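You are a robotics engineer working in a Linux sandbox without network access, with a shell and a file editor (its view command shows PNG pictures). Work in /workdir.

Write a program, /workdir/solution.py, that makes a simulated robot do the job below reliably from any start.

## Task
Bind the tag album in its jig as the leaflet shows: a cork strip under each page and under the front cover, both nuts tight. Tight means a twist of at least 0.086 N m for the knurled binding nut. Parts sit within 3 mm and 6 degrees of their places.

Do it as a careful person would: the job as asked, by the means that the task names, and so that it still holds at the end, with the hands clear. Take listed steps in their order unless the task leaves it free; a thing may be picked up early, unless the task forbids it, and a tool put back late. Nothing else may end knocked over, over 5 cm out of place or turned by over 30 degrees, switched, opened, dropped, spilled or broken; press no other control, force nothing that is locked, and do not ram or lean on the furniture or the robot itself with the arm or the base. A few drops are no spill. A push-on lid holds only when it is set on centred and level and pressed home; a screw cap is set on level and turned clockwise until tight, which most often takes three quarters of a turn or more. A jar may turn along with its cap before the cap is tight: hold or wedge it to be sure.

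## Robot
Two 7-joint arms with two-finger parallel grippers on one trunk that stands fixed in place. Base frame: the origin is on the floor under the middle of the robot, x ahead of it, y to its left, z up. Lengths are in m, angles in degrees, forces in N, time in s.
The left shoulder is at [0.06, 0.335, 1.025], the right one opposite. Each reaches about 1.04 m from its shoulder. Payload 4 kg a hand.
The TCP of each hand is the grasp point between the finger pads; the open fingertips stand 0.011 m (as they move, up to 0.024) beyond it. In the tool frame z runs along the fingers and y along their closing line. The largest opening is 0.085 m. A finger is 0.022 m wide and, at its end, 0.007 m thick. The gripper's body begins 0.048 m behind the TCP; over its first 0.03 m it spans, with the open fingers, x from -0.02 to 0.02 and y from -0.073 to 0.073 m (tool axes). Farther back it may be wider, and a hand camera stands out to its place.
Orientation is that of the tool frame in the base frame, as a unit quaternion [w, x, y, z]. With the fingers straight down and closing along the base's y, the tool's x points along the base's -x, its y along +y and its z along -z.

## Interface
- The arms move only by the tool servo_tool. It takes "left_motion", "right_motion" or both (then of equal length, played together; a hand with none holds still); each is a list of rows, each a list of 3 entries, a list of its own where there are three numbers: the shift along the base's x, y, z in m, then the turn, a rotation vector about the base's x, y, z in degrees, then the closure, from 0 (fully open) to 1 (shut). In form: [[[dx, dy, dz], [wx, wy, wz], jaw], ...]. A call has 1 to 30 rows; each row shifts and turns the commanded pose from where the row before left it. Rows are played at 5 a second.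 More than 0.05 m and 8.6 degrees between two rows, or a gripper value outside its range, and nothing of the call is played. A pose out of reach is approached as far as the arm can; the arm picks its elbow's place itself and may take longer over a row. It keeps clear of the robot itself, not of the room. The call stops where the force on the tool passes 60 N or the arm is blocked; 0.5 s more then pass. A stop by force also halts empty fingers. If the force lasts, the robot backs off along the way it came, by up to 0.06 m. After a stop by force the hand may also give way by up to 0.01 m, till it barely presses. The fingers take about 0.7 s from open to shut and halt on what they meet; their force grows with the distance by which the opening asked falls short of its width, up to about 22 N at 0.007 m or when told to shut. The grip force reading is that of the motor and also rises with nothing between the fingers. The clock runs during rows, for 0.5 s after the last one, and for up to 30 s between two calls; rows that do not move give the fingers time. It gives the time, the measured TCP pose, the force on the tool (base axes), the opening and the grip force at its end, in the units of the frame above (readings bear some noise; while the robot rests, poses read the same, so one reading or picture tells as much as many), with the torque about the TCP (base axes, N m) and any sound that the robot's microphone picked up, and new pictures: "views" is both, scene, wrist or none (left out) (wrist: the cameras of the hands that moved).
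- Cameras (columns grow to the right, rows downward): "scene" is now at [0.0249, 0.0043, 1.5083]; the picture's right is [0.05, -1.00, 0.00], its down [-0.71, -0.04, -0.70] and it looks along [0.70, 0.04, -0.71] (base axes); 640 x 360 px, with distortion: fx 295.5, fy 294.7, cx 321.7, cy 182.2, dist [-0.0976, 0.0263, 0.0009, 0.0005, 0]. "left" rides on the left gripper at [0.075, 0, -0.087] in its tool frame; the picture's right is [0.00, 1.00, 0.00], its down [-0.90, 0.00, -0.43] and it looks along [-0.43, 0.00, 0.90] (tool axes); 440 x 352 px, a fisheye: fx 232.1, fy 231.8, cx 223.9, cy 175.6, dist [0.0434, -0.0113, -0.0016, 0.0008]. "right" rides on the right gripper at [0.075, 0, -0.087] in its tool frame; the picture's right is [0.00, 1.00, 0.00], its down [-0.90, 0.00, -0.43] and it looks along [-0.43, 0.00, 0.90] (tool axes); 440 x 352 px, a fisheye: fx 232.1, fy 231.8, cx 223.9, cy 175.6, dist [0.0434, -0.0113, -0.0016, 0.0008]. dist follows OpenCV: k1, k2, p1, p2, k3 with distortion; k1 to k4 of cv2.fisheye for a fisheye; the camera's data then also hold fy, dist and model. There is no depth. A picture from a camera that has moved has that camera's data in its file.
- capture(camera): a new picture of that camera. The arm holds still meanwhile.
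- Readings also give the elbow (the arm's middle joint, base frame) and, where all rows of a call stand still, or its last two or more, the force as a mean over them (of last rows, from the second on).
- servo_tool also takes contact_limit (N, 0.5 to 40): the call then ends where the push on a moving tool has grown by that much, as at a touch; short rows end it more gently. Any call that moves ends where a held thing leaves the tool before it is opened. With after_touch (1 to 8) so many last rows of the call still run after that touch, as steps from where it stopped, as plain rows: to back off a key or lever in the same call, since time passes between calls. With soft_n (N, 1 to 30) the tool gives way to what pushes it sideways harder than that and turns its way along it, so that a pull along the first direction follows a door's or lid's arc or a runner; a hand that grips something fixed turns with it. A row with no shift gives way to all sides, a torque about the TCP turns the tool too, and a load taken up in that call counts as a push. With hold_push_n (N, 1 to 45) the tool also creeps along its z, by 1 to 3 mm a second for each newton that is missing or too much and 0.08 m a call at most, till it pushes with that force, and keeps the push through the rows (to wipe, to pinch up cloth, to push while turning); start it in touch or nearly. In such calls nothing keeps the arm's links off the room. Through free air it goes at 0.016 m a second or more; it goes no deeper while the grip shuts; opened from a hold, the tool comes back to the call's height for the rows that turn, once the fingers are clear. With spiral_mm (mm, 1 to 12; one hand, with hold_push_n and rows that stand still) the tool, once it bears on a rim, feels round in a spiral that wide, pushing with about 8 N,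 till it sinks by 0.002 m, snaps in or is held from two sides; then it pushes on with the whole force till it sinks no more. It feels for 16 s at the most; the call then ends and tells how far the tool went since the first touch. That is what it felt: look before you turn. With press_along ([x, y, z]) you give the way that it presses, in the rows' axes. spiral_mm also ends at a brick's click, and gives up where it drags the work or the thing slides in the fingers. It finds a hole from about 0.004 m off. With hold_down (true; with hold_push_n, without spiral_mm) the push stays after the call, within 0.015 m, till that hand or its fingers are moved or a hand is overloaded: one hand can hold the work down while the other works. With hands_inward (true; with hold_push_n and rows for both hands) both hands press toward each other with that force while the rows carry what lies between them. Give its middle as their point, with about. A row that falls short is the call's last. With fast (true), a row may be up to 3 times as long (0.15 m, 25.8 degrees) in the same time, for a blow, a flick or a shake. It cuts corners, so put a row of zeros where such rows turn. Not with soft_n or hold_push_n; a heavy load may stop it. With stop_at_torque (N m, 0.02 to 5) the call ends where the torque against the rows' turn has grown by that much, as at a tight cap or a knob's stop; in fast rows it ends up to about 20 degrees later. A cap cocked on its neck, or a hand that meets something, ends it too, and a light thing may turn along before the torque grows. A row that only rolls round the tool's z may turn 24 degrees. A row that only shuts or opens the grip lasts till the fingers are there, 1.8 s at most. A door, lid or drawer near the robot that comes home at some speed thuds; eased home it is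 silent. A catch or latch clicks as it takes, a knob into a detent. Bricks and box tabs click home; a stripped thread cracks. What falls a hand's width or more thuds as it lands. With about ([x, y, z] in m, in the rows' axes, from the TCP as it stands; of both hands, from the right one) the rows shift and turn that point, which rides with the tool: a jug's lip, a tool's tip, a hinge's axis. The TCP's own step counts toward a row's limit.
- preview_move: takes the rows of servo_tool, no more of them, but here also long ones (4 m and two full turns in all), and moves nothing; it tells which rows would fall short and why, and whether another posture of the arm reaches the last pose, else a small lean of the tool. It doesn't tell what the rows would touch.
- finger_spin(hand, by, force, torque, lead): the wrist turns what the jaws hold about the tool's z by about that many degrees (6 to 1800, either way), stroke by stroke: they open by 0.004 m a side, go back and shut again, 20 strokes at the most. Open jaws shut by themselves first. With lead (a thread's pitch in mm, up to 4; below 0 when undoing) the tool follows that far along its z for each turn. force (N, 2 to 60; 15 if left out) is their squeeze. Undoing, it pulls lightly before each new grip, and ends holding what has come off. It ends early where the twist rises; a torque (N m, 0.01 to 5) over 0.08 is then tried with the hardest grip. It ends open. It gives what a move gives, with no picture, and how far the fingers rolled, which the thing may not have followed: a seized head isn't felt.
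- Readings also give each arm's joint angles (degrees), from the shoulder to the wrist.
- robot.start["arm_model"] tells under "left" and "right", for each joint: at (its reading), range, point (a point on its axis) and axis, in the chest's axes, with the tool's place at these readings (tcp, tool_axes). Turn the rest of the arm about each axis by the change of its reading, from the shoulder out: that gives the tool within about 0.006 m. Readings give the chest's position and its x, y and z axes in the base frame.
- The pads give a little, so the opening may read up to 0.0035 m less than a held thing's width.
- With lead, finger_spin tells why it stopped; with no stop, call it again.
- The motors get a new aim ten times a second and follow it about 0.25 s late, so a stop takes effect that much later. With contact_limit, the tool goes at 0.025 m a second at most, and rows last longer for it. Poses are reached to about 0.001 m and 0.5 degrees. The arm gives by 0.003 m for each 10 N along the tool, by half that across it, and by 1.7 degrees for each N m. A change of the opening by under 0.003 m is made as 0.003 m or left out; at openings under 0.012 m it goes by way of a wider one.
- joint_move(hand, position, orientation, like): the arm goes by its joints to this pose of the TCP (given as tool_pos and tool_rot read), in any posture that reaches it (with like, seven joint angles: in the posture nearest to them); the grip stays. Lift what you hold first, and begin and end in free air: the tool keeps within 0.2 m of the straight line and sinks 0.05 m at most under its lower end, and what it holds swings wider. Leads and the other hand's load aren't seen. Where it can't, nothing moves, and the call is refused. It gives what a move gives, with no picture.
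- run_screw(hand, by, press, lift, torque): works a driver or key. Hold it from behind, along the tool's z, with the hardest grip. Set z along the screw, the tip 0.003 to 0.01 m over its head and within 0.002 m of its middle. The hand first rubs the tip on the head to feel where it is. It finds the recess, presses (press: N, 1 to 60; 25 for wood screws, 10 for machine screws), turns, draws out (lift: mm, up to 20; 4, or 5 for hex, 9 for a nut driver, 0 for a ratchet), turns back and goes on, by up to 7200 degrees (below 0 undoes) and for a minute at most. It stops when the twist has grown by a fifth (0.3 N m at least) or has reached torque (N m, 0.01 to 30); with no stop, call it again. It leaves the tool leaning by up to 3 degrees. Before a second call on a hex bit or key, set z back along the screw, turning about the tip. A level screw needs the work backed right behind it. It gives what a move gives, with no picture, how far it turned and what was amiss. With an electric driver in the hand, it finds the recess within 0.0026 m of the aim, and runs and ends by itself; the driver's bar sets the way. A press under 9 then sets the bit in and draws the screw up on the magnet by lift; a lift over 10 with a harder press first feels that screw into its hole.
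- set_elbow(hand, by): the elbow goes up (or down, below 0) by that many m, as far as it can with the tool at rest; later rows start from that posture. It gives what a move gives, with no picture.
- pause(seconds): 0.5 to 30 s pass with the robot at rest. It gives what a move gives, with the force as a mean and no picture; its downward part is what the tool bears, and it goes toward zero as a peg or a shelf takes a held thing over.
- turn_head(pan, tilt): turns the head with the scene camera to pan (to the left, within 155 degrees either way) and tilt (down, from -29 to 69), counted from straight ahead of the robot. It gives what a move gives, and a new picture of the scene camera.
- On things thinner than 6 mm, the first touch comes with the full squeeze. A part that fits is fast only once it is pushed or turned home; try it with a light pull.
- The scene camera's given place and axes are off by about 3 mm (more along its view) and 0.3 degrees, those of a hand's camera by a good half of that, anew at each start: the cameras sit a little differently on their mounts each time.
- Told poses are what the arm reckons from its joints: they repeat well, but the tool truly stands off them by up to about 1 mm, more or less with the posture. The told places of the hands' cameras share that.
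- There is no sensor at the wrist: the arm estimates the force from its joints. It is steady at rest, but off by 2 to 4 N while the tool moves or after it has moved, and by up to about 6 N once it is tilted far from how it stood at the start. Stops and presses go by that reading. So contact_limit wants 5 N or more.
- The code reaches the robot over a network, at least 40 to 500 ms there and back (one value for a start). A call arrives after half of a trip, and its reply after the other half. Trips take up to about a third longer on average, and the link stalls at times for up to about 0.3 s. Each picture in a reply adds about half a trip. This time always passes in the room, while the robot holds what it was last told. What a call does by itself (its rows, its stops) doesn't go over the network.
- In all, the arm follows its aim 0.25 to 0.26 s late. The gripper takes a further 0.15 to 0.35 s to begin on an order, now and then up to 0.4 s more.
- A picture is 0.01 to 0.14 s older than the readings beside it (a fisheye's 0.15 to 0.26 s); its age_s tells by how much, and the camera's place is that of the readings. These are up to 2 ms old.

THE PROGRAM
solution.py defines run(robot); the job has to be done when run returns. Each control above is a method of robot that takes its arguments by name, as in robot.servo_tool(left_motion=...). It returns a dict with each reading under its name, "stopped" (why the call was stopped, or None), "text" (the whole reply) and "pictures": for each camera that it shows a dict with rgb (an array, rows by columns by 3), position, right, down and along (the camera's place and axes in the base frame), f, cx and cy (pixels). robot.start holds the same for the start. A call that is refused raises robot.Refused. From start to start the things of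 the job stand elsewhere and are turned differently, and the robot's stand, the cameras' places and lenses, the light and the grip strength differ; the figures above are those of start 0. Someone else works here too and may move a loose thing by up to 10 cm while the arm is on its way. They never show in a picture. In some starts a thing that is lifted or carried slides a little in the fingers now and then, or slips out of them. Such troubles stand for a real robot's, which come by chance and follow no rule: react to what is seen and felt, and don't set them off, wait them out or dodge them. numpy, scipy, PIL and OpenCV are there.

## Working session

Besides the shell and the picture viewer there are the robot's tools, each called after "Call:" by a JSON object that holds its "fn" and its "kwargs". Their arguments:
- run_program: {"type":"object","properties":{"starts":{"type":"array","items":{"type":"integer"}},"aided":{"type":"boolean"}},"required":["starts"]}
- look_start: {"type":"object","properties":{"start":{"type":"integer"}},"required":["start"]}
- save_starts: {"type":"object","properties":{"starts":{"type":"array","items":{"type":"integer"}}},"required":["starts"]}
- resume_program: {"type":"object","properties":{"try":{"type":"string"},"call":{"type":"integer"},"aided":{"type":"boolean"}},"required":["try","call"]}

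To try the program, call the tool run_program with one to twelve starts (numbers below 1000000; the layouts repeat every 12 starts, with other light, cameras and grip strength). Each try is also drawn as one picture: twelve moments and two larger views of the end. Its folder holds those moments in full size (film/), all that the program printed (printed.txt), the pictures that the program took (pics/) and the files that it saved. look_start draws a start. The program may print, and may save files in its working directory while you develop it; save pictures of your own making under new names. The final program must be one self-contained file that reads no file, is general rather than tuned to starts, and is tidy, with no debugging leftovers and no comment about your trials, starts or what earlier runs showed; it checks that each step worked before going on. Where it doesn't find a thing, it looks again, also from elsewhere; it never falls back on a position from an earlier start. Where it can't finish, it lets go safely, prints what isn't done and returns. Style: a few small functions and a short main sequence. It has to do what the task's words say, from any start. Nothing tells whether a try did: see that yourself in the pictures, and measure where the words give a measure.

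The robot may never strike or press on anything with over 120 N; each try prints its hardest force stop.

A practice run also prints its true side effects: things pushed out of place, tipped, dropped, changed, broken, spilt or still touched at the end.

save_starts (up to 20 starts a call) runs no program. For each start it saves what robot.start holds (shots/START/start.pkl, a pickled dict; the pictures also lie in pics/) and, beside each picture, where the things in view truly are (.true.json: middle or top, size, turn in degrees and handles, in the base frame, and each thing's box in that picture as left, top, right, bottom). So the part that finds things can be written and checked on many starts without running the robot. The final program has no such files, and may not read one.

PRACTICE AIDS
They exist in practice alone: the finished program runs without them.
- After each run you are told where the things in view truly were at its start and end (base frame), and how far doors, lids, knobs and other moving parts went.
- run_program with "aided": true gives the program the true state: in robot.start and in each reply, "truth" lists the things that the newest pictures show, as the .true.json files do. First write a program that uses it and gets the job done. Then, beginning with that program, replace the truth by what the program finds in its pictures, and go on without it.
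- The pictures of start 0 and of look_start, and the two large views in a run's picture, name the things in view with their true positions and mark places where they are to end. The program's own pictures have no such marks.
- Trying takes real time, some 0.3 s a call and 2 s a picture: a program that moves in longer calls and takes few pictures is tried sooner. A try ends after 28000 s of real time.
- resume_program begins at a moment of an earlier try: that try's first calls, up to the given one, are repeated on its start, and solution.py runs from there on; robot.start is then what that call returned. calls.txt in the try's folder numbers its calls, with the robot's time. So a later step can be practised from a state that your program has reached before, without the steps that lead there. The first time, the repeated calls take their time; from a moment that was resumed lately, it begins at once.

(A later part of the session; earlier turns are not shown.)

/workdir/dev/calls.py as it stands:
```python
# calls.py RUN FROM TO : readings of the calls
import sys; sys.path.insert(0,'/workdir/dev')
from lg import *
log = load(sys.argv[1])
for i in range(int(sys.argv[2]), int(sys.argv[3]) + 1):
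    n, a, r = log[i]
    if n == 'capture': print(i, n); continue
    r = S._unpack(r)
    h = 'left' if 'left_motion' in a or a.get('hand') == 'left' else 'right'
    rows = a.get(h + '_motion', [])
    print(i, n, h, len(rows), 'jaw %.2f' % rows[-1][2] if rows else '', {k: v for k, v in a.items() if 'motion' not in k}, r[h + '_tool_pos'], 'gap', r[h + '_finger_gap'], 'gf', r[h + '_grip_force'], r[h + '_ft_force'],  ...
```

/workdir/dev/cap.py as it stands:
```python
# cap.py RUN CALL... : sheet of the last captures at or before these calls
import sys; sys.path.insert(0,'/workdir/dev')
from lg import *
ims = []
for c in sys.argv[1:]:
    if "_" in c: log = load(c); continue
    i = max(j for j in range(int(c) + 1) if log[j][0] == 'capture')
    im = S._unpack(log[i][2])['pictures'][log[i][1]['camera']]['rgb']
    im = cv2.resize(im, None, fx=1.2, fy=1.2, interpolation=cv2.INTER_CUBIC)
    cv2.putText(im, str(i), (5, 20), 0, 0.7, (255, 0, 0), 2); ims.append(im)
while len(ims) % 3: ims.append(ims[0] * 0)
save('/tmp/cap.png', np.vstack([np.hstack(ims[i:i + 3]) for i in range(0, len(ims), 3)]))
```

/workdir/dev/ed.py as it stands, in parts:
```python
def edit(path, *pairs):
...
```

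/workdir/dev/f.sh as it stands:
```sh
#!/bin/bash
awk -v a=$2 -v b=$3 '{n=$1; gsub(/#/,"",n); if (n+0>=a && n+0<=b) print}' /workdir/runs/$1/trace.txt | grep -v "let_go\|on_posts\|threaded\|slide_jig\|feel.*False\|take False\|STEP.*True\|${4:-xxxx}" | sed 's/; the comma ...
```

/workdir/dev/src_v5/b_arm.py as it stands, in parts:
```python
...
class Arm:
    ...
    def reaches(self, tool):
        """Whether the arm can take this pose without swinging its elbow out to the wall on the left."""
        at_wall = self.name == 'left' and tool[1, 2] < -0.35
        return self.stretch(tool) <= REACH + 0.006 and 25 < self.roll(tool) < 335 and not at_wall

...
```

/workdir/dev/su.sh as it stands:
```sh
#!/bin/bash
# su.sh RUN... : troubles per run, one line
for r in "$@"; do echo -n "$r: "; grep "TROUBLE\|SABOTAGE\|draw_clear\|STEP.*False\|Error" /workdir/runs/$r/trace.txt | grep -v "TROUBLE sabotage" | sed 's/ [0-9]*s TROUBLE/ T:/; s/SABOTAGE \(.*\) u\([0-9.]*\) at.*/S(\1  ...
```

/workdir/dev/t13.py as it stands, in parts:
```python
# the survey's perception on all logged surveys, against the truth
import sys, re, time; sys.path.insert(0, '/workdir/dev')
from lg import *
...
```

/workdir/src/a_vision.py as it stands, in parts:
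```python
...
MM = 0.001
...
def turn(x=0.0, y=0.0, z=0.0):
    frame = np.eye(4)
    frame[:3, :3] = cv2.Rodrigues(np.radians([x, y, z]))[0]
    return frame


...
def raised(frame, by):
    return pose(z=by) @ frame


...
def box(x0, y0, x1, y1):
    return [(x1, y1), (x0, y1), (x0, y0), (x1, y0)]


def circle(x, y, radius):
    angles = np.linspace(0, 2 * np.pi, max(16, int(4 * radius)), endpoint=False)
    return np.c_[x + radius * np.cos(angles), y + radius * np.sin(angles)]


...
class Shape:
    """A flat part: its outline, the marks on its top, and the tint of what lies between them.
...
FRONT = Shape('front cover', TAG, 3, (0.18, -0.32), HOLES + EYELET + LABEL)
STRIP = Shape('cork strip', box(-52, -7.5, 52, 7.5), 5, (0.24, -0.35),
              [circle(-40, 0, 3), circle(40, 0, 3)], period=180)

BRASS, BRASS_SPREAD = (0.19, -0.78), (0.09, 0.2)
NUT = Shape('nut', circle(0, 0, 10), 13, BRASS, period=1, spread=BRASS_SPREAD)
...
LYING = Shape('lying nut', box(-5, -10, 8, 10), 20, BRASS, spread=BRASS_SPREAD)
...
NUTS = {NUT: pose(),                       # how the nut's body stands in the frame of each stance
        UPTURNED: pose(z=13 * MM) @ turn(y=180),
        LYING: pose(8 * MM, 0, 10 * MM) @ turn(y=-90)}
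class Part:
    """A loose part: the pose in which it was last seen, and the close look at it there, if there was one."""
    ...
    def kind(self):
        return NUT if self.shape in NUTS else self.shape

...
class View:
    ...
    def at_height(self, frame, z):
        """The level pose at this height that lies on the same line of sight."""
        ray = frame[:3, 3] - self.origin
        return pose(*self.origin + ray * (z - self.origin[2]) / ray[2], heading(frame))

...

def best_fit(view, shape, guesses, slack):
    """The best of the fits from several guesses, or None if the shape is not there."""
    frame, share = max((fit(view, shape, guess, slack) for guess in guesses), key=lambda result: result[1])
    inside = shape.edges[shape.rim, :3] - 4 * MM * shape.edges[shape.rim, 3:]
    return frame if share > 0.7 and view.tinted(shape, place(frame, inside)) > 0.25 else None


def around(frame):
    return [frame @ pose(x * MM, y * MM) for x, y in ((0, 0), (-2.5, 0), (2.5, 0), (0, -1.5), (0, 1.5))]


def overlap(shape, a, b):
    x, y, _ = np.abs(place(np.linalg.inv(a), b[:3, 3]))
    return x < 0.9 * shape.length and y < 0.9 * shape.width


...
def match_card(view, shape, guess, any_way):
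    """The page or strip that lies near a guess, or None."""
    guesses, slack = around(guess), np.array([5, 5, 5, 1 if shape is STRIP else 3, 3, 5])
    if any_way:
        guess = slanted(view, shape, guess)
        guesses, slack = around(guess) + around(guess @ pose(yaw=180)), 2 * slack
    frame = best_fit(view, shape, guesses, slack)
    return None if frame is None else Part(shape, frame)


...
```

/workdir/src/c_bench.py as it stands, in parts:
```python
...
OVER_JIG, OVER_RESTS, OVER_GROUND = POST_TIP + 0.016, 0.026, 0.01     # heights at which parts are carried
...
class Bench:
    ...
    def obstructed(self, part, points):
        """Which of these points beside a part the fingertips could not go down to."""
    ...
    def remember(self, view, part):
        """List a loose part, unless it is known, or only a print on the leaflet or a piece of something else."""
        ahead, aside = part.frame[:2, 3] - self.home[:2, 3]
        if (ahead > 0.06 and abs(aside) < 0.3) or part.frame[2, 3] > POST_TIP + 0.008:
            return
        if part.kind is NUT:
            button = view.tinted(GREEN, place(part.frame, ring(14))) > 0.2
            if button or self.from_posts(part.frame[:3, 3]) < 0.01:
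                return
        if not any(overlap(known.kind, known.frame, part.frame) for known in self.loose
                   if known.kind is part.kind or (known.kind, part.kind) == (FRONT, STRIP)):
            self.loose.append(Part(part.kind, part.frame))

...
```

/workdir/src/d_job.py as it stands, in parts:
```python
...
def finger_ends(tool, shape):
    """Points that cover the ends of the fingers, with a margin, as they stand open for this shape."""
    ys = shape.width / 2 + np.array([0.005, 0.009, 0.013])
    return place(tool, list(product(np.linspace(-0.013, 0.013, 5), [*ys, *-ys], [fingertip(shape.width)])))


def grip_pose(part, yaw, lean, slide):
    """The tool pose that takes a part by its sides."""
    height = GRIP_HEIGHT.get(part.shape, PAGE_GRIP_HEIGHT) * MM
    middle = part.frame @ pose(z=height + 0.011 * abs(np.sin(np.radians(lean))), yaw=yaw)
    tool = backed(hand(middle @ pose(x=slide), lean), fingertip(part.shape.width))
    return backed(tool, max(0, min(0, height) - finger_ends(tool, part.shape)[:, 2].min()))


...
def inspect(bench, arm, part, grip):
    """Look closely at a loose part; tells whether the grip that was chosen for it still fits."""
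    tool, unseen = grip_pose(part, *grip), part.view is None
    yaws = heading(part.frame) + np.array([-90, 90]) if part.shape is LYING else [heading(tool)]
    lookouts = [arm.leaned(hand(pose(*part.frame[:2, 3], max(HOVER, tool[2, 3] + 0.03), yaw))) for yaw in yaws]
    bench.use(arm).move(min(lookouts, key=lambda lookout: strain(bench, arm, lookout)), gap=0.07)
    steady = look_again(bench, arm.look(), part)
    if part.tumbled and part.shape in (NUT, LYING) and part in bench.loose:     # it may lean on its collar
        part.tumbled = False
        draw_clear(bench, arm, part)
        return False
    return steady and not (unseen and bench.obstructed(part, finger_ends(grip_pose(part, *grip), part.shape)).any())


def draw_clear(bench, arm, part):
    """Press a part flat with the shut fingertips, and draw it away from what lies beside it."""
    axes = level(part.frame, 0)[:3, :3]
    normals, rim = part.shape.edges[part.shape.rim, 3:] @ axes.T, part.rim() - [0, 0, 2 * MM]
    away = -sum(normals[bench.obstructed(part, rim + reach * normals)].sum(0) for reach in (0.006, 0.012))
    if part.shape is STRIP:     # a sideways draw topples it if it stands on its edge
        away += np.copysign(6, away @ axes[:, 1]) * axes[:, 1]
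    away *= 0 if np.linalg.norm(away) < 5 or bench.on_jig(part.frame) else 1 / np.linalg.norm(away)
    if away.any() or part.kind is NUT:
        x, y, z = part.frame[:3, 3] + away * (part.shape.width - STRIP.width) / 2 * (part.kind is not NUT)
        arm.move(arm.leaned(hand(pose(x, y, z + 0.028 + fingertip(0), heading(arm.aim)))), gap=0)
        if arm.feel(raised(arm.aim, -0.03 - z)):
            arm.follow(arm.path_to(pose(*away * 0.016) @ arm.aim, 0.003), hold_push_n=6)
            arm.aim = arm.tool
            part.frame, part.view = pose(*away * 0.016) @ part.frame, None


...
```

Call:
{"fn": "run_program", "kwargs": {"starts": [3,7], "aided": true}}

```text
start 3: the program ran to its end; ended at 1492 s after 773 calls; force stops 0; side effects: album jig was pushed out of place; picture: runs/022_start3/film.png
truly, at the start (base frame, m): cork strip middle [0.723, -0.129, 0.812], turned 8.0 degrees; green page middle [0.75, 0.336, 0.814], turned 169.0 degrees; cork strip middle [0.729, -0.174, 0.812], turned 8.0 degrees; pink page middle [0.717, 0.169, 0.814], turned 169.0 degrees; cork strip middle [0.735, -0.218, 0.812], turned 8.0 degrees; brown front cover middle [0.734, 0.253, 0.811], turned 169.0 degrees; knurled binding nut middle [0.7, 0.037, 0.806], turned -109.0 degrees; knurled binding nut middle [0.664, -0.037, 0.806], turned -74.0 degrees
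truly, at the end (base frame, m): cork strip middle [0.764, -0.286, 0.802], turned -126.0 degrees; green page middle [0.75, 0.336, 0.814], turned 169.0 degrees; cork strip middle [0.745, -0.066, 0.805], turned -110.0 degrees; pink page middle [0.717, 0.169, 0.814], turned 169.0 degrees; cork strip middle [0.739, -0.218, 0.812], turned 6.0 degrees; brown front cover middle [0.734, 0.253, 0.811], turned 169.0 degrees; knurled binding nut middle [0.66, 0.114, 0.806], turned -109.0 degrees; knurled binding nut middle [0.658, -0.251, 0.806], turned -105.0 degrees; page rest middle [0.734, 0.253, 0.805], turned -101.0 degrees; strip rest middle [0.734, -0.174, 0.805], turned -84.0 degrees; blue back cover middle [0.661, -0.007, 0.835], turned -91.0 degrees; binding jig middle [0.661, -0.007, 0.811], turned -91.0 degrees; top left small parts cabinet drawer middle [0.875, -0.604, 0.994], slid to 0.0 (shut 0.0, open 0.125); sheet of pink paper middle [0.52, -0.63, 0.76], its own corners [[0.416, -0.555, 0.76], [0.424, -0.715, 0.76], [0.624, -0.705, 0.76], [0.616, -0.545, 0.76]], 100% lying open; middle left small parts cabinet drawer middle [0.875, -0.604, 0.897], slid to 0.0 (shut 0.0, open 0.125); album leaflet middle [0.943, 0.088, 0.94], turned -90.0 degrees
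truly, parts that move: middle left small parts cabinet drawer slides from 0 (shut) to 125 (open) mm: 0 at the start, 0 to 0 on the way, 0 at the end; top left small parts cabinet drawer slides from 0 (shut) to 125 (open) mm: 0 at the start, 0 to 0 on the way, 0 at the end; right low cupboard door turns from 0 (shut) to 108 (open) degrees: 0 at the start, 0 to 0 on the way, 0 at the end; left low cupboard door turns from 0 (shut) to 108 (open) degrees: 0 at the start, 0 to 0 on the way, 0 at the end; bottom left small parts cabinet drawer slides from 0 (shut) to 125 (open) mm: 0 at the start, 0 to 0 on the way, 0 at the end
Trouble: the right hand did not arrive: it fell short.
Trouble: the right hand did not arrive: it fell short.
Trouble: the cork strip is not where it was.
Trouble: the cork strip is not where it was.
Trouble: the cork strip is not where it was.
Trouble: the cork strip is not where it was.
Trouble: the cork strip is not where it was.
Trouble: the cork strip is not where it was.
Trouble: the cork strip slipped out of the fingers.
Trouble: the fingers did not get round the cork strip.
Trouble: the fingers did not get round the cork strip.
Trouble: there is no free ground in reach.
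Trouble: there is no free ground in reach.
Trouble: there is no free ground in reach.
Trouble: there is no free ground in reach.
Trouble: there is no free ground in reach.
Trouble: there is no free ground in reach.
stopped for development

start 7: the program ran to its end; ended at 1754 s after 1072 calls; force stops 0; side effects: album jig was pushed out of place; picture: runs/022_start7/film.png
truly, at the start (base frame, m): cork strip middle [0.702, -0.204, 0.812], turned -13.0 degrees; green page middle [0.708, 0.299, 0.814], turned 172.0 degrees; cork strip middle [0.692, -0.247, 0.812], turned -13.0 degrees; pink page middle [0.684, 0.131, 0.814], turned 172.0 degrees; cork strip middle [0.683, -0.291, 0.812], turned -13.0 degrees; brown front cover middle [0.696, 0.215, 0.811], turned 172.0 degrees; knurled binding nut middle [0.628, -0.118, 0.806], turned 145.0 degrees; knurled binding nut middle [0.654, -0.052, 0.806], turned -79.0 degrees; strip rest middle [0.692, -0.247, 0.805], turned -103.0 degrees
truly, at the end (base frame, m): cork strip middle [0.704, -0.204, 0.812], turned -13.0 degrees; green page middle [0.709, 0.299, 0.814], turned 172.0 degrees; cork strip middle [0.692, -0.247, 0.812], turned -13.0 degrees; pink page middle [0.682, 0.136, 0.814], turned 170.0 degrees; cork strip middle [0.683, -0.291, 0.812], turned -13.0 degrees; brown front cover middle [0.696, 0.215, 0.811], turned 172.0 degrees; knurled binding nut middle [0.616, -0.099, 0.81], turned 180.0 degrees; knurled binding nut middle [0.74, -0.158, 0.806], turned 23.0 degrees; page rest middle [0.696, 0.215, 0.805], turned -98.0 degrees; strip rest middle [0.692, -0.247, 0.805], turned -103.0 degrees; blue back cover middle [0.647, -0.013, 0.835], turned -90.0 degrees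; binding jig middle [0.647, -0.013, 0.811], turned -90.0 degrees; album leaflet middle [0.884, -0.021, 0.94], turned -91.0 degrees; top left small parts cabinet drawer middle [0.825, -0.655, 0.994], slid to 0.0 (shut 0.0, open 0.125)
truly, parts that move: middle left small parts cabinet drawer slides from 0 (shut) to 125 (open) mm: 0 at the start, 0 to 0 on the way, 0 at the end; top left small parts cabinet drawer slides from 0 (shut) to 125 (open) mm: 0 at the start, 0 to 0 on the way, 0 at the end; right low cupboard door turns from 0 (shut) to 108 (open) degrees: 0 at the start, 0 to 0 on the way, 0 at the end; left low cupboard door turns from 0 (shut) to 108 (open) degrees: 0 at the start, 0 to 0 on the way, 0 at the end
Trouble: the fingers did not get round the green page.
Trouble: the fingers did not get round the green page.
stopped for development
```

```bash
cd /workdir; dev/su.sh 022_start3 022_start7; dev/f.sh 022_start3 125 640 'xx' 190 | sed 's/fro\[[^]]*\] gre\[[^]]*\] pin\[[^]]*\]//; s/nut\[.*//; s/survey jig \[[^]]*\]/survey/' | cut -c1-130| head -90
```

```text
022_start3: #129 S(st 0.48) #194 S(st 0.50) #220 T: the right hand did not arrive: it fell short #246 T: the right hand did not arrive: it fell short #307 S(st 0.29) #372 S(st 0.48) #419 S(st 0.61) #438 T: the st is not where it was #456 T: the st is not where it was #474 T: the st is not where it was #491 T: the st is not where it was #509 T: the st is not where it was #509 980s attempt STEP _home ['st'] False #522 S(green 0.09) #579 T: the st is not where it was #607 T: the st slipped out of the fingers #645 DRAW #645 T: the fingers did not get round the st #700 DRAW #700 T: the fingers did not get round the st #717 T: there is no free ground in reach #717 1377s attempt STEP drop_once ['green']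 False #717 T: there is no free ground in reach #731 T: there is no free ground in reach #745 T: there is no free ground in reach #759 T: there is no free ground in reach #773 T: there is no free ground in reach #773 1492s attempt STEP drop_once ['nut'] False 
022_start7: #110 S(st 0.31) #149 DRAW #182 S(st 0.22) #249 S(st 0.52) #310 S(st 0.66) #371 S(st 0.24) #436 S(st 0.33) #481 S(green 0.05) #528 S(green 0.45) #557 DRAW #557 T: the fingers did not get round the green #584 DRAW #584 T: the fingers did not get round the green #644 S(green 0.39) #691 S(green 0.20) #733 DRAW #745 S(nut 0.64) #767 DRAW #779 S(nut 0.38) #801 DRAW #827 DRAW #856 S(nut 0.21) #877 DRAW #901 DRAW #913 S(nut 0.36) #935 DRAW #947 S(nut 0.69) #969 DRAW #1010 DRAW #1022 S(nut 0.28) #1044 DRAW #1056 S(nut 0.58) 
#127 take True right [180.   0.   0.] gap 0.0152
#129 SABOTAGE st u0.48 at [704.6 -78.9 67.8 y45.18 t0.26]
#145 survey  cor[704 -84 6 y53 t0] cor[736 -220 6 y7 t0] cor[729 -175 7 y7 t0] 
#148 look_again True st [698.7 -87.9 10.0 y48.81 t0.00] true 705 -79 0 y49 t21 q0.70
#148 inspect True right [1.8e+02 0.0e+00 4.0e-02] blocked 0
#154 take True right [1.8e+02 0.0e+00 4.0e-02] gap 0.0156
#161 set_down [683.7 -135.7 34.7 y-172.30 t0.00]
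#165 look_again False st [734.1 -128.9 10.0 y9.30 t0.00] true 733 -128 10 y9 t0 q1.00
#165 inspect False right [180.   0.   0.] blocked 0
#169 look_again True st [733.6 -129.2 10.0 y9.39 t0.00] true 733 -128 10 y9 t0 q1.00
#169 inspect True right [180.   0.   0.] blocked 0
#175 take True right [180.   0.   0.] gap 0.0152
#182 set_down [723.4 -130.3 34.4 y-172.30 t0.00]
#186 look_again True st [723.8 -131.2 10.0 y7.19 t0.00] true 723 -130 10 y7 t0 q1.00
#186 inspect True right [180.   0.   0.] blocked 0
#192 take True right [180.   0.   0.] gap 0.0152
#194 SABOTAGE st u0.50 at [700.5 -69.2 68.3 y52.46 t0.11]
#210 survey  cor[721 -83 7 y53 t0] cor[729 -175 6 y7 t0] cor[735 -220 7 y8 t0] 
#213 look_again True st [721.2 -86.1 4.9 y51.29 t6.21] true 721 -84 0 y51 t174 q1.00
#213 inspect True right [ 1.8e+02  0.0e+00 -1.0e-02] blocked 0
   #215 servo_tool: right hand out of reach, approached as far as the arm can: row 7 (row 7: joint 4 at its end (1 is at the shoul
#220 TROUBLE the right hand did not arrive: it fell short
#236 survey  cor[721 -83 7 y53 t0] cor[729 -175 7 y8 t0] cor[735 -220 7 y7 t0] 
#239 look_again True st [721.0 -86.2 4.2 y51.27 t6.54] true 721 -84 0 y51 t174 q1.00
#239 inspect True right [ 1.8e+02  0.0e+00 -1.0e-02] blocked 0
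   #241 servo_tool: right hand out of reach, approached as far as the arm can: row 6 (row 6: joint 4 at its end (1 is at the shoul
#246 TROUBLE the right hand did not arrive: it fell short
#262 survey  cor[721 -82 8 y54 t0] cor[729 -175 7 y8 t0] cor[735 -219 8 y8 t0] 
#265 look_again True st [720.8 -86.2 4.9 y51.42 t5.98] true 721 -84 0 y51 t174 q1.00
#265 inspect True right [ 1.8e+02  3.0e+00 -1.0e-02] blocked 0
#271 take True right [ 1.8e+02  3.0e+00 -1.0e-02] gap 0.0148
#278 set_down [732.1 -129.2 34.2 y-172.30 t3.00]
#282 look_again True st [725.4 -131.0 10.0 y8.04 t0.00] true 724 -130 10 y8 t180 q1.00
#282 inspect True right [180.   0.   0.] blocked 0
#288 take True right [180.   0.   0.] gap 0.0148
#295 set_down [723.4 -130.3 34.5 y-172.30 t0.00]
#299 look_again True st [723.0 -130.8 10.0 y7.57 t0.00] true 722 -130 10 y8 t180 q1.00
#299 inspect True right [180.   0.   0.] blocked 0
#305 take True right [180.   0.   0.] gap 0.0148
#307 SABOTAGE st u0.29 at [711.5 -100.4 69.1 y30.27 t0.26]
#323 survey  cor[705 -91 2 y7 t0] cor[735 -220 6 y7 t0] cor[729 -175 7 y7 t0] 
#326 look_again True st [706.5 -94.9 0.0 y8.38 t0.00] true 706 -94 0 y8 t180 q0.98
#326 inspect False right [ 1.8e+02  0.0e+00 -1.0e-02] blocked 5
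#330 look_again True st [706.6 -95.1 0.0 y8.01 t0.00] true 706 -94 0 y8 t180 q1.00
#330 inspect True right [ 1.8e+02  3.0e+00 -4.0e-02] blocked 3
#336 take True right [ 1.8e+02  3.0e+00 -4.0e-02] gap 0.0144
#343 set_down [761.8 -125.1 37.4 y-172.30 t3.00]
#347 look_again True st [722.7 -130.5 10.0 y6.41 t0.00] true 722 -129 10 y6 t180 q1.00
#347 inspect True right [180.   0.   0.] blocked 0
#353 take True right [180.   0.   0.] gap 0.0148
#360 set_down [723.4 -130.3 34.6 y-172.30 t0.00]
#364 look_again True st [722.8 -131.1 10.0 y7.94 t0.00] true 722 -130 10 y8 t180 q1.00
#364 inspect True right [180.   0.   0.] blocked 0
#370 take True right [180.   0.   0.] gap 0.0148
#372 SABOTAGE st u0.48 at [704.4 -79.3 69.1 y45.28 t0.00]
#388 survey  cor[735 -217 8 y7 t0] cor[729 -172 7 y7 t0] cor[723 -140 49 y-153 t26] nut
#391 look_again False st [729.3 -171.2 10.4 y-171.22 t2.78] true 729 -171 10 y8 t0 q0.99
#391 inspect False right [0. 0. 0.] blocked 0
#394 look_again True st [729.1 -171.9 10.0 y-171.93 t0.00] true 729 -171 10 y8 t0 q1.00
#394 inspect True right [0. 0. 0.] blocked 0
#400 take True right [0. 0. 0.] gap 0.0152
#407 set_down [723.4 -130.3 34.6 y7.70 t0.00]
#411 look_again True st [724.0 -130.9 10.0 y7.56 t0.00] true 723 -129 10 y-172 t0 q1.00
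#411 inspect True right [180.   0.   0.] blocked 0
#417 take True right [180.   0.   0.] gap 0.0148
#419 SABOTAGE st u0.61 at [697.7 -59.5 68.8 y60.00 t0.26]
#435 survey  cor[704 -69 5 y75 t0] cor[735 -217 8 y7 t0] cor[730 -201 36 y21 t25] 
#438 TROUBLE the st is not where it was
#453 survey  cor[703 -69 5 y76 t1] cor[734 -217 7 y8 t0] cor[729 -199 40 y23 t27] 
#456 TROUBLE the st is not where it was
#471 survey  cor[705 -67 7 y77 t1] cor[735 -216 8 y7 t0] cor[695 -42 56 y75 t9] 
#474 TROUBLE the st is not where it was
#488 survey  cor[705 -69 5 y72 t0] cor[735 -217 7 y7 t0] cor[732 -203 32 y176 t19] 
#491 TROUBLE the st is not where it was
#506 survey  cor[706 -70 6 y77 t0] cor[735 -217 5 y7 t0] cor[725 -197 54 y177 t25] 
#509 TROUBLE the st is not where it was
#509 attempt STEP _home ['st'] False
#514 look_again True green page [750.2 336.3 10.0 y168.70 t0.00] true 750 336 10 y169 t0 q0.98
#514 inspect True left [0. 0. 0.] blocked 0
#520 take True left [0. 0. 0.] gap 0.0560
#522 SABOTAGE green page u0.09 at [740.7 301.7 26.5 y178.51 t0.16]
#540 survey  cor[704 -63 10 y75 t1] cor[735 -217 7 y8 t0] cor[732 -200 37 y-4 t21] 
#544 look_again True green page [740.8 302.1 11.7 y178.88 t3.57] true 741 302 10 y179 t3 q0.96
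#544 inspect True left [0.   3.   0.01] blocked 0
#550 take True left [0.   3.   0.01] gap 0.0560
#557 set_down [739.4 338.5 28.5 y168.70 t3.00]
#561 look_again True green page [751.1 336.5 10.0 y168.36 t0.00] true 751 336 10 y169 t0 q0.98
#561 inspect True left [0. 0. 0.] blocked 0
#567 take True left [0. 0. 0.] gap 0.0560
#574 set_down [750.2 336.3 27.1 y168.70 t0.00]
```

```bash
cd /workdir && dev/f.sh 022_start7 700 1072 'survey\|inspect True' 120 | head -70
```

```text
#713 look_again True green page [697.6 242.0 12.5 y-170.74 t0.10] true 698 242 13 y-171 t0 q1.00
#719 take True left [0. 0. 0.] gap 0.0559
#726 set_down [708.5 299.3 29.3 y171.67 t0.00]
#730 look_again True nut [598.1 93.0 0.0 y-0.00 t0.00] true 598 93 0 y-78 t0 q1.00
#732 feel left True off [0.07 0.36 -14.47 | -0.06 -0.20 0.02] F [0.4, 0.6, 2.0]
#733 draw_clear tool [598.1 92.5 35.9 y149.98 t0.23] F [-0.2, 0.7, 4.3]
#733 inspect False left [150   0   0] blocked 0
#737 look_again True nut [598.1 92.8 0.0 y-0.00 t0.00] true 598 93 0 y-78 t0 q1.00
#743 take True left [150   0   0] gap 0.0198
#745 SABOTAGE nut u0.64 at [640.1 47.6 65.8 y-36.01 t0.11]
#764 look_again True nut [646.7 27.1 20.0 y-0.00 t0.00] true 647 27 19 y64 t159 q1.00
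#766 feel left True off [0.78 0.10 -39.25 | 0.13 0.06 -0.17] F [-0.5, -0.2, 2.9]
#767 draw_clear tool [647.3 26.6 60.6 y150.20 t0.23] F [-0.4, -0.2, 3.8]
#767 inspect False left [150   0   0] blocked 0
#771 look_again True nut [647.1 27.3 20.0 y-0.00 t0.00] true 647 27 19 y64 t159 q1.00
#777 take True left [150   0   0] gap 0.0217
#779 SABOTAGE nut u0.38 at [654.4 23.8 67.8 y-22.72 t0.23]
#798 look_again False lying nut [654.3 29.2 20.0 y-156.00 t0.00] true 655 31 18 y-70 t90 q1.00
#800 feel left True off [0.52 0.06 -41.07 | 0.20 -0.05 -0.04] F [1.0, -0.1, 1.6]
#801 draw_clear tool [654.3 29.1 62.5 y153.04 t0.23] F [2.0, 0.6, 3.1]
#801 inspect False left [135   0   0] blocked 0
#806 look_again True lying nut [657.5 30.0 20.0 y-150.00 t0.00] true 655 29 18 y-70 t90 q1.00
#812 take True right [90  0  0] gap 0.0129
#819 set_down [620.0 -174.0 28.2 y-10.00 t0.00]
#819 roll_nut lyi[620 -173 0 y-100 t0]
#824 look_again True nut [611.3 -136.5 0.0 y-0.00 t0.00] true 611 -136 0 y174 t0 q1.00
#826 feel left True off [0.68 -0.19 -14.69 | -0.13 0.18 0.09] F [1.1, 0.4, 3.5]
#827 draw_clear tool [611.3 -136.4 36.1 y134.93 t3.19] F [0.5, 0.1, 4.4]
#827 inspect False left [135   3   0] blocked 0
#831 look_again True nut [611.0 -135.9 0.0 y-0.00 t0.00] true 611 -136 0 y174 t0 q1.00
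#837 take True left [135   3   0] gap 0.0198
#844 set_down [601.1 -121.1 26.2 y135.00 t3.00]
#848 look_again True nut [601.7 -122.5 0.0 y-0.00 t0.00] true 602 -122 0 y175 t0 q1.00
#854 take True left [135   0   0] gap 0.0198
#856 SABOTAGE nut u0.21 at [615.4 -92.9 67.9 y-9.77 t0.16]
#874 look_again False lying nut [620.7 -176.0 0.0 y84.00 t0.00] true 619 -174 -3 y-10 t90 q1.00
#876 feel right True off [0.18 0.54 -20.39 | 0.12 -0.20 0.19] F [-0.6, -0.9, 1.9]
#877 draw_clear tool [621.0 -176.6 42.0 y-171.17 t0.26] F [-1.3, -1.3, 4.6]
#877 inspect False right [105   0   0] blocked 0
#881 look_again True lying nut [620.4 -175.9 0.0 y84.00 t0.00] true 619 -174 -3 y-10 t90 q1.00
#887 take True right [  0 -20   0] gap 0.0194
#894 set_down [641.0 -167.2 22.0 y-100.00 t62.00]
#894 roll_nut nut[644 -149 0 y-100 t0]
#898 look_again True nut [645.5 -150.7 0.0 y-100.00 t0.00] true 645 -151 0 y96 t0 q1.00
#900 feel right True off [0.35 -0.20 -14.32 | 0.10 0.02 -0.15] F [-0.2, -1.6, 1.8]
#901 draw_clear tool [646.1 -150.4 35.7 y-159.83 t0.16] F [-0.4, -1.6, 4.2]
#901 inspect False right [300   0   0] blocked 0
#905 look_again True nut [645.5 -150.6 0.0 y-100.00 t0.00] true 645 -151 0 y96 t0 q1.00
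#911 take True right [300   0   0] gap 0.0194
#913 SABOTAGE nut u0.36 at [652.9 -122.0 67.5 y-76.93 t0.32]
#932 look_again True nut [655.5 -124.2 0.0 y-0.00 t0.00] true 654 -124 0 y111 t0 q1.00
#934 feel right True off [0.15 0.20 -14.19 | -0.19 -0.02 0.07] F [0.2, -1.1, 2.1]
#935 draw_clear tool [655.5 -124.4 35.5 y-165.07 t0.26] F [1.5, -1.0, 4.1]
#935 inspect False right [195   0   0] blocked 0
#939 look_again True nut [655.1 -124.5 0.0 y-0.00 t0.00] true 654 -124 0 y111 t0 q1.00
#945 take True right [195   0   0] gap 0.0201
#947 SABOTAGE nut u0.69 at [663.9 -81.4 67.5 y51.90 t0.34]
#966 look_again False lying nut [732.9 -121.0 0.0 y156.00 t0.00] true 731 -121 -3 y-103 t90 q1.00
#968 feel right True off [0.65 -0.21 -20.49 | -0.04 0.09 -0.02] F [-0.9, -1.3, 1.8]
#969 draw_clear tool [733.2 -120.5 42.0 y-134.97 t0.23] F [-0.7, -0.5, 3.4]
#969 inspect False right [45  0  0] blocked 0
#973 look_again True lying nut [733.0 -122.4 0.0 y162.00 t0.00] true 730 -123 -3 y-103 t90 q1.00
#979 take True right [90  0  0] gap 0.0129
#986 set_down [646.0 -150.0 26.2 y-10.00 t0.00]
#986 roll_nut lyi[646 -149 0 y-100 t0]
#990 look_again True lying nut [646.8 -148.7 0.0 y-102.00 t0.00] true 645 -150 -3 y-10 t90 q1.00
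#996 take True right [  0 -20   0] gap 0.0194
#1003 set_down [642.8 -167.9 22.1 y-100.00 t62.00]
#1003 roll_nut nut[646 -149 0 y-100 t0]
#1007 look_again True nut [647.9 -151.8 0.0 y-100.00 t0.00] true 647 -152 0 y65 t0 q1.00
```

```bash
cd /workdir && python3 dev/calls.py 022_start3 214 220; dev/f.sh 022_start3 574 720 'survey\|inspect True' 125; python3 dev/cap.py 022_start3 385 388 438 577 715 717
```

```text
214 servo_tool right 1 jaw 0.73 {} [0.6865, -0.0928, 0.8898] gap 0.0236 gf 0.0 [-1.0, 0.5, 0.1] 
215 servo_tool right 13 jaw 0.73 {'contact_limit': 8} [0.7057, -0.0849, 0.8688] gap 0.0236 gf 0.1 [-0.6, -0.9, -0.1] 
216 servo_tool right 5 jaw 0.73 {'contact_limit': 8} [0.7042, -0.0864, 0.8517] gap 0.0236 gf 0.1 [-0.7, 0.7, -0.9] 
217 servo_tool right 1 jaw 0.86 {} [0.7043, -0.0865, 0.8516] gap 0.0116 gf 0.0 [-0.7, 0.7, -1.1] 
218 servo_tool right 1 jaw 0.92 {} [0.7043, -0.0865, 0.8516] gap 0.0072 gf 0.0 [-0.6, 0.7, -1.2] 
219 servo_tool right 1 jaw 0.77 {} [0.7043, -0.0865, 0.8516] gap 0.0192 gf 0.0 [-0.7, 0.6, -1.2] 
220 servo_tool right 2 jaw 0.77 {} [0.6706, -0.0992, 0.8713] gap 0.0192 gf 0.0 [0.7, -1.5, -0.1] 
#574 set_down [750.2 336.3 27.1 y168.70 t0.00]
#579 TROUBLE the st is not where it was
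#597 look_again False st [700.7 -78.9 0.0 y71.30 t0.00] true 708 -83 0 y49 t90 q0.72
#597 inspect False right [1.8e+02 0.0e+00 4.0e-02] blocked 15
#601 look_again True st [700.2 -79.3 -4.6 y71.26 t1.33] true 708 -83 0 y49 t90 q0.59
#604 feel right True off [0.77 0.91 -8.36 | -0.80 -0.10 -0.09] F [-1.8, 0.9, 0.7]
#607 TROUBLE the st slipped out of the fingers
#627 look_again True st [706.6 -70.4 5.5 y77.89 t0.94] true 703 -80 0 y64 t90 q0.58
#627 inspect False right [1.8e+02 0.0e+00 4.0e-02] blocked 10
#631 look_again False st [708.5 -60.2 12.4 y78.30 t9.96] true 709 -58 0 y-102 t142 q0.78
#631 inspect False right [ 1.8e+02 -9.0e+00  4.0e-02] blocked 0
#635 look_again True st [708.5 -60.3 12.6 y78.25 t10.08] true 709 -58 0 y-102 t142 q0.80
   #640 servo_tool: stopped in row 1 (right hand): the held thing left the tool
#644 feel right True off [-0.44 0.45 -22.45 | -0.15 0.06 -0.10] F [2.1, -1.0, 1.8]
#645 draw_clear tool [724.3 -64.0 35.5 y-102.02 t0.00] F [-0.4, -0.2, 1.9]
#645 TROUBLE the fingers did not get round the st
#665 look_again True st [710.4 -84.0 0.0 y53.75 t0.00] true 710 -83 0 y54 t0 q0.71
#665 inspect False right [ 1.8e+02  3.0e+00 -4.0e-02] blocked 3
#669 look_again True st [710.4 -83.4 0.0 y53.75 t0.00] true 710 -83 0 y54 t0 q0.66
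#675 take True right [ 1.8e+02  3.0e+00 -4.0e-02] gap 0.0148
#682 set_down [741.1 -317.3 24.8 y53.75 t3.00]
#686 look_again False st [709.1 -58.4 9.0 y70.29 t10.54] true 709 -56 0 y-110 t27 q0.85
#686 inspect False right [1.8e+02 1.5e+01 4.0e-02] blocked 0
#690 look_again True st [709.1 -57.7 10.6 y70.34 t9.13] true 709 -56 0 y-110 t27 q0.87
   #694 servo_tool: stopped in row 1 (right hand): the held thing left the tool
#699 feel right True off [0.51 0.49 -10.53 | -0.09 -0.06 0.05] F [-0.8, 0.5, 3.8]
#700 draw_clear tool [724.3 -63.3 24.4 y-109.70 t0.11] F [-0.9, 0.4, 0.9]
#700 TROUBLE the fingers did not get round the st
#717 TROUBLE there is no free ground in reach
#717 attempt STEP drop_once ['green page'] False
#717 TROUBLE there is no free ground in reach
```

View /tmp/cap.png

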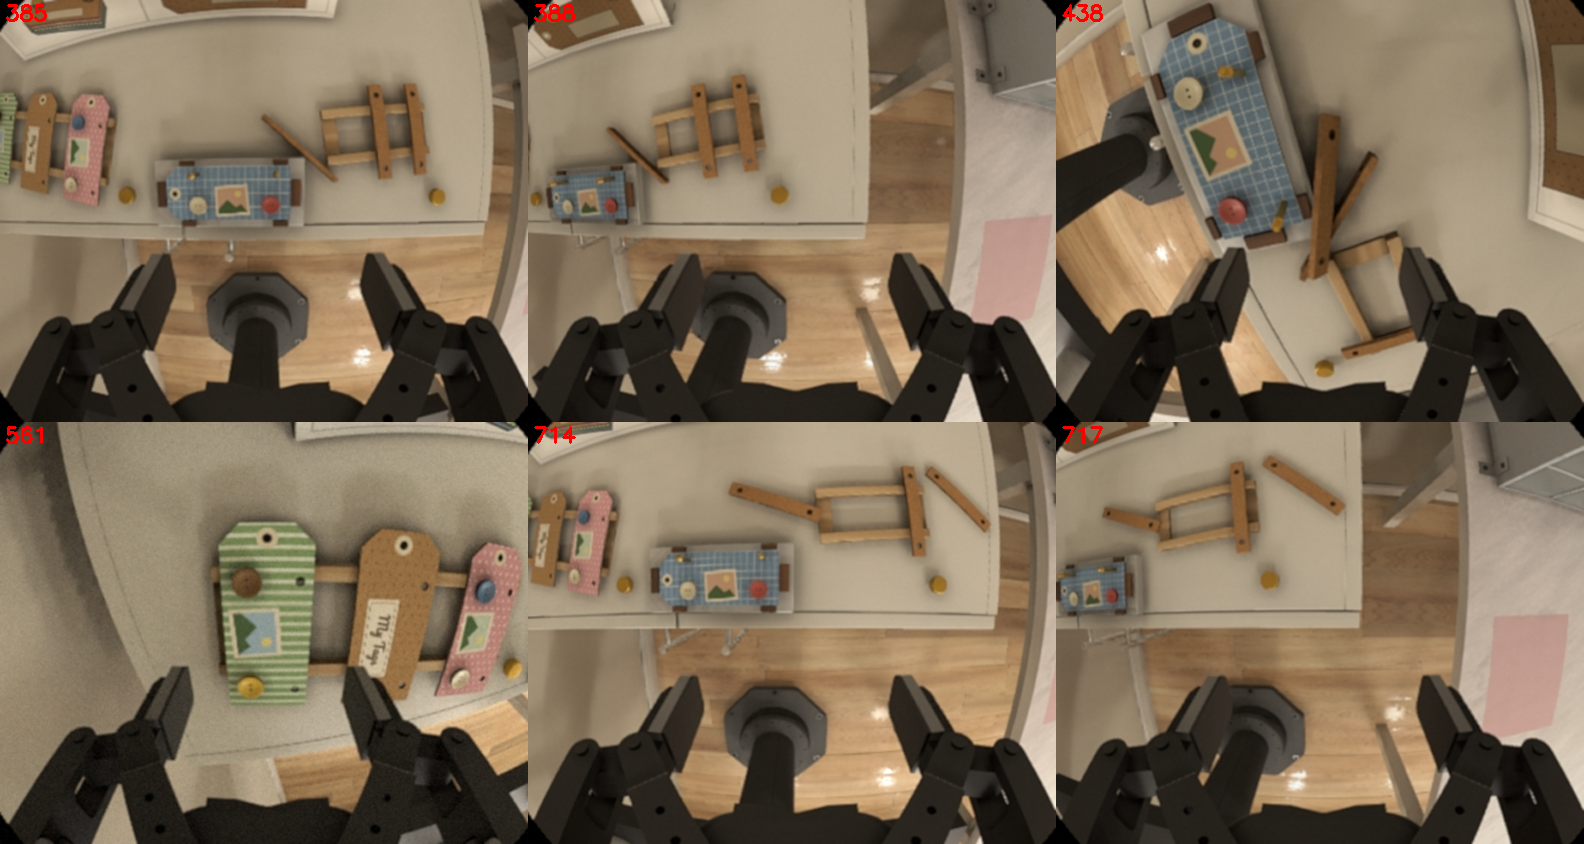

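```bash
cd /workdir && cat > /tmp/e.py <<'E'
import sys; sys.path.insert(0, '/workdir/dev')
from ed import edit
edit('src/a_vision.py',
 ('''              [circle(-40, 0, 3), circle(40, 0, 3)], period=180)
''', '''              [circle(-40, 0, 3), circle(40, 0, 3)], period=180)
EDGEWISE = Shape('cork strip on its edge', box(-52, -2.5, 52, 2.5), 15, STRIP.tint, period=180)
'''),
 ('''        return NUT if self.shape in NUTS else self.shape''', '''        return NUT if self.shape in NUTS else STRIP if self.shape is EDGEWISE else self.shape'''),
 ('''def best_fit(view, shape, guesses, slack):''', '''def best_fit(view, shape, guesses, slack, least=0.7):'''),
 ('''    inside = shape.edges[shape.rim, :3] - 4 * MM * shape.edges[shape.rim, 3:]
    return frame if share > 0.7 and''', '''    inside = shape.edges[shape.rim, :3] - min(4 * MM, shape.width / 2) * shape.edges[shape.rim, 3:]
    return frame if share > least and'''),
 ('''    if any_way:
        guess = slanted''', '''    if any_way and shape is STRIP:
        standing = [near @ turn(x=roll) for near in around(view.at_height(guess, 0)) for roll in (0, -30, 30)]
        frame = best_fit(view, EDGEWISE, standing, slack, least=0.85)
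        if frame is not None:
            return Part(EDGEWISE, frame)
    if any_way:
        guess = slanted'''))
edit('src/c_bench.py',
 ('''        if not any(overlap(known.kind, known.frame, part.frame) for known in self.loose
                   if known.kind is part.kind or (known.kind, part.kind) == (FRONT, STRIP)):
''', '''        alike = [known for known in self.loose if part.kind is known.kind or (part.kind, known.kind) == (STRIP, FRONT)]
        if not any(overlap(known.kind, known.frame, frame) for known in alike
                   for frame in (part.frame, view.at_height(part.frame, known.frame[2, 3]))):
'''))
edit('src/d_job.py',
 (('    if part.tumbled and part.shape in (NUT, LYING)', 'def draw_clear'), '''    if part in bench.loose and (part.shape is EDGEWISE or part.tumbled and part.shape in (NUT, LYING)):
        draw_clear(bench, arm, part)     # a strip on its edge topples, a nut that leans on its collar stands up
        part.shape, part.tumbled = STRIP if part.kind is STRIP else part.shape, False
        return False
    tool = grip_pose(part, *grip)
    crowded = unseen and bench.obstructed(part, finger_ends(tool, part.shape)).any()
    return steady and not crowded and arm.reaches(raised(tool, OVER_GROUND))


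'''),
 ('''    if part.shape is STRIP:     # a sideways draw topples it if it stands on its edge
''', '''    if part.kind is STRIP:
'''),
 ('away * (part.shape.width - STRIP.width) / 2 * (part.kind is not NUT)', 'away * max(0, part.shape.width / 2 - 0.01)'))
E
python3 /tmp/e.py && dev/build.sh "" && python3 dev/t13.py 021_start3 022_start3 2>&1 | cut -c1-260 | head -70
```

```text
021_start3 #19 9s pile 1
021_start3 #145 12s pile 1 cor[710 -83 -2 y56 t0] e3(true z7 y51 t90)
021_start3 #193 32s pile 1 cor[717 -80 6 y63 t0] e2(true z16 y64 t166) cork strip-1
021_start3 #223 9s pile 1 cor[711 -81 7 y52 t1] e1(true z8 y52 t174) cor[739 -89 5 y59 t0] e1(true z5 y57 t176)
021_start3 #288 32s pile 1 cor[712 -99 4 y24 t0] e1(true z11 y26 t148) cork strip-1
021_start3 #356 38s pile 1 cor[738 -88 6 y59 t0] e2(true z5 y57 t176) cork strip-1
021_start3 #384 32s pile 1 cor[739 -89 5 y59 t0] e1(true z5 y57 t176) cork strip-1
021_start3 #452 31s pile 1 cor[704 -63 9 y75 t1] e1(true z16 y-108 t128) cork strip-1
021_start3 #486 32s pile 1 cor[727 -67 8 y66 t0] e1(true z8 y-115 t6) cork strip-1
021_start3 #519 36s pile 1 cor[730 -68 7 y70 t0] e1(true z8 y-112 t6) cork strip-1
021_start3 #536 37s pile 1 cor[731 -69 6 y69 t0] e0(true z8 y-112 t6) cork strip-1
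021_start3 #553 34s pile 1 cor[730 -67 8 y70 t2] e2(true z8 y-112 t6) cork strip-1
021_start3 #590 37s pile 1 cor[725 -69 9 y63 t0] e2(true z8 y-117 t6) cork strip-1
021_start3 #624 9s pile 1 cor[742 -75 7 y66 t1] e1(true z8 y-116 t7)
021_start3 #692 9s pile 1 gre[741 302 10 y178 t0] e0(true z15 y178 t3)
021_start3 #739 9s pile 1 gre[722 224 11 y-159 t0] e3(true z19 y-158 t3)
021_start3 #786 15s pile 1 front cover-1
021_start3 #833 9s pile 1
021_start3 #879 10s pile 1 nut[676 -97 0 y84 t0] e3(true z9 y-19 t46)
021_start3 #941 10s pile 1 nut[676 -96 0 y84 t0] e2(true z9 y-19 t46)
021_start3 #1003 10s pile 1 cor[763 -283 8 y57 t1] e8(true z2 y-121 t0) nut[676 -96 0 y0 t0] e2(true z9 y-19 t46)
021_start3 #1065 10s pile 1 nut[677 -97 0 y84 t0] e3(true z9 y-19 t46)
021_start3 #1092 10s pile 1 nut[676 -96 0 y0 t0] e2(true z9 y-19 t46) nut[678 38 20 y0 t0] e0(true z26 y-172 t0)
021_start3 #1167 9s pile 1 nut[677 -97 0 y84 t0] e3(true z9 y-19 t46)
021_start3 #1215 10s pile 1 nut-1
021_start3 #1229 10s pile 1 nut-1
021_start3 #1243 9s pile 1 cor[765 -281 8 y60 t0] e9(true z2 y-121 t0) cor[701 -283 8 y62 t1] e8(true z2 y-118 t0) nut-1
021_start3 #1257 10s pile 1 nut-1
021_start3 #1271 10s pile 1 cor[767 -278 7 y61 t0] e13(true z2 y-121 t0) cor[701 -283 8 y62 t1] e8(true z2 y-118 t0) nut-1
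022_start3 #19 9s pile 1
022_start3 #145 8s pile 1 cor[704 -83 7 y52 t0] e4(true z16 y49 t21)
022_start3 #210 8s pile 1 cor[720 -82 8 y53 t0] e1(true z8 y51 t174)
022_start3 #236 8s pile 1 cor[721 -82 8 y53 t0] e1(true z8 y51 t174)
022_start3 #262 8s pile 1 cor[721 -82 8 y54 t0] e1(true z8 y51 t174)
022_start3 #323 8s pile 1
022_start3 #388 33s pile 1 cork strip-1
022_start3 #435 31s pile 1 cor[705 -62 10 y75 t2] e0(true z16 y-109 t52) cork strip-1
022_start3 #453 33s pile 1 cor[703 -69 5 y76 t1] e7(true z16 y-109 t52) cork strip-1
022_start3 #471 31s pile 1 cor[704 -64 8 y74 t1] e2(true z16 y-109 t52) cork strip-1
022_start3 #488 25s pile 1 cor[705 -69 5 y72 t0] e7(true z16 y-109 t52) cork strip-1
022_start3 #506 29s pile 1 cor[706 -70 6 y77 t0] e8(true z16 y-109 t52) cork strip-1
022_start3 #540 26s pile 1 gre[742 302 9 y178 t1] e1(true z15 y179 t3) cor[705 -66 6 y75 t0] e4(true z16 y-109 t52) cork strip-1
022_start3 #594 32s pile 1 cor[705 -66 8 y74 t1] e4(true z16 y-109 t52) cork strip-1
022_start3 #624 30s pile 1 cor[709 -66 6 y80 t0] e8(true z16 y-102 t142) cork strip-1
022_start3 #662 8s pile 1 cor[705 -58 8 y85 t1] e1(true z11 y-99 t64)
022_start3 #717 9s pile 1
022_start3 #731 9s pile 1
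022_start3 #745 9s pile 1
022_start3 #759 10s pile 1
022_start3 #773 10s pile 1
```

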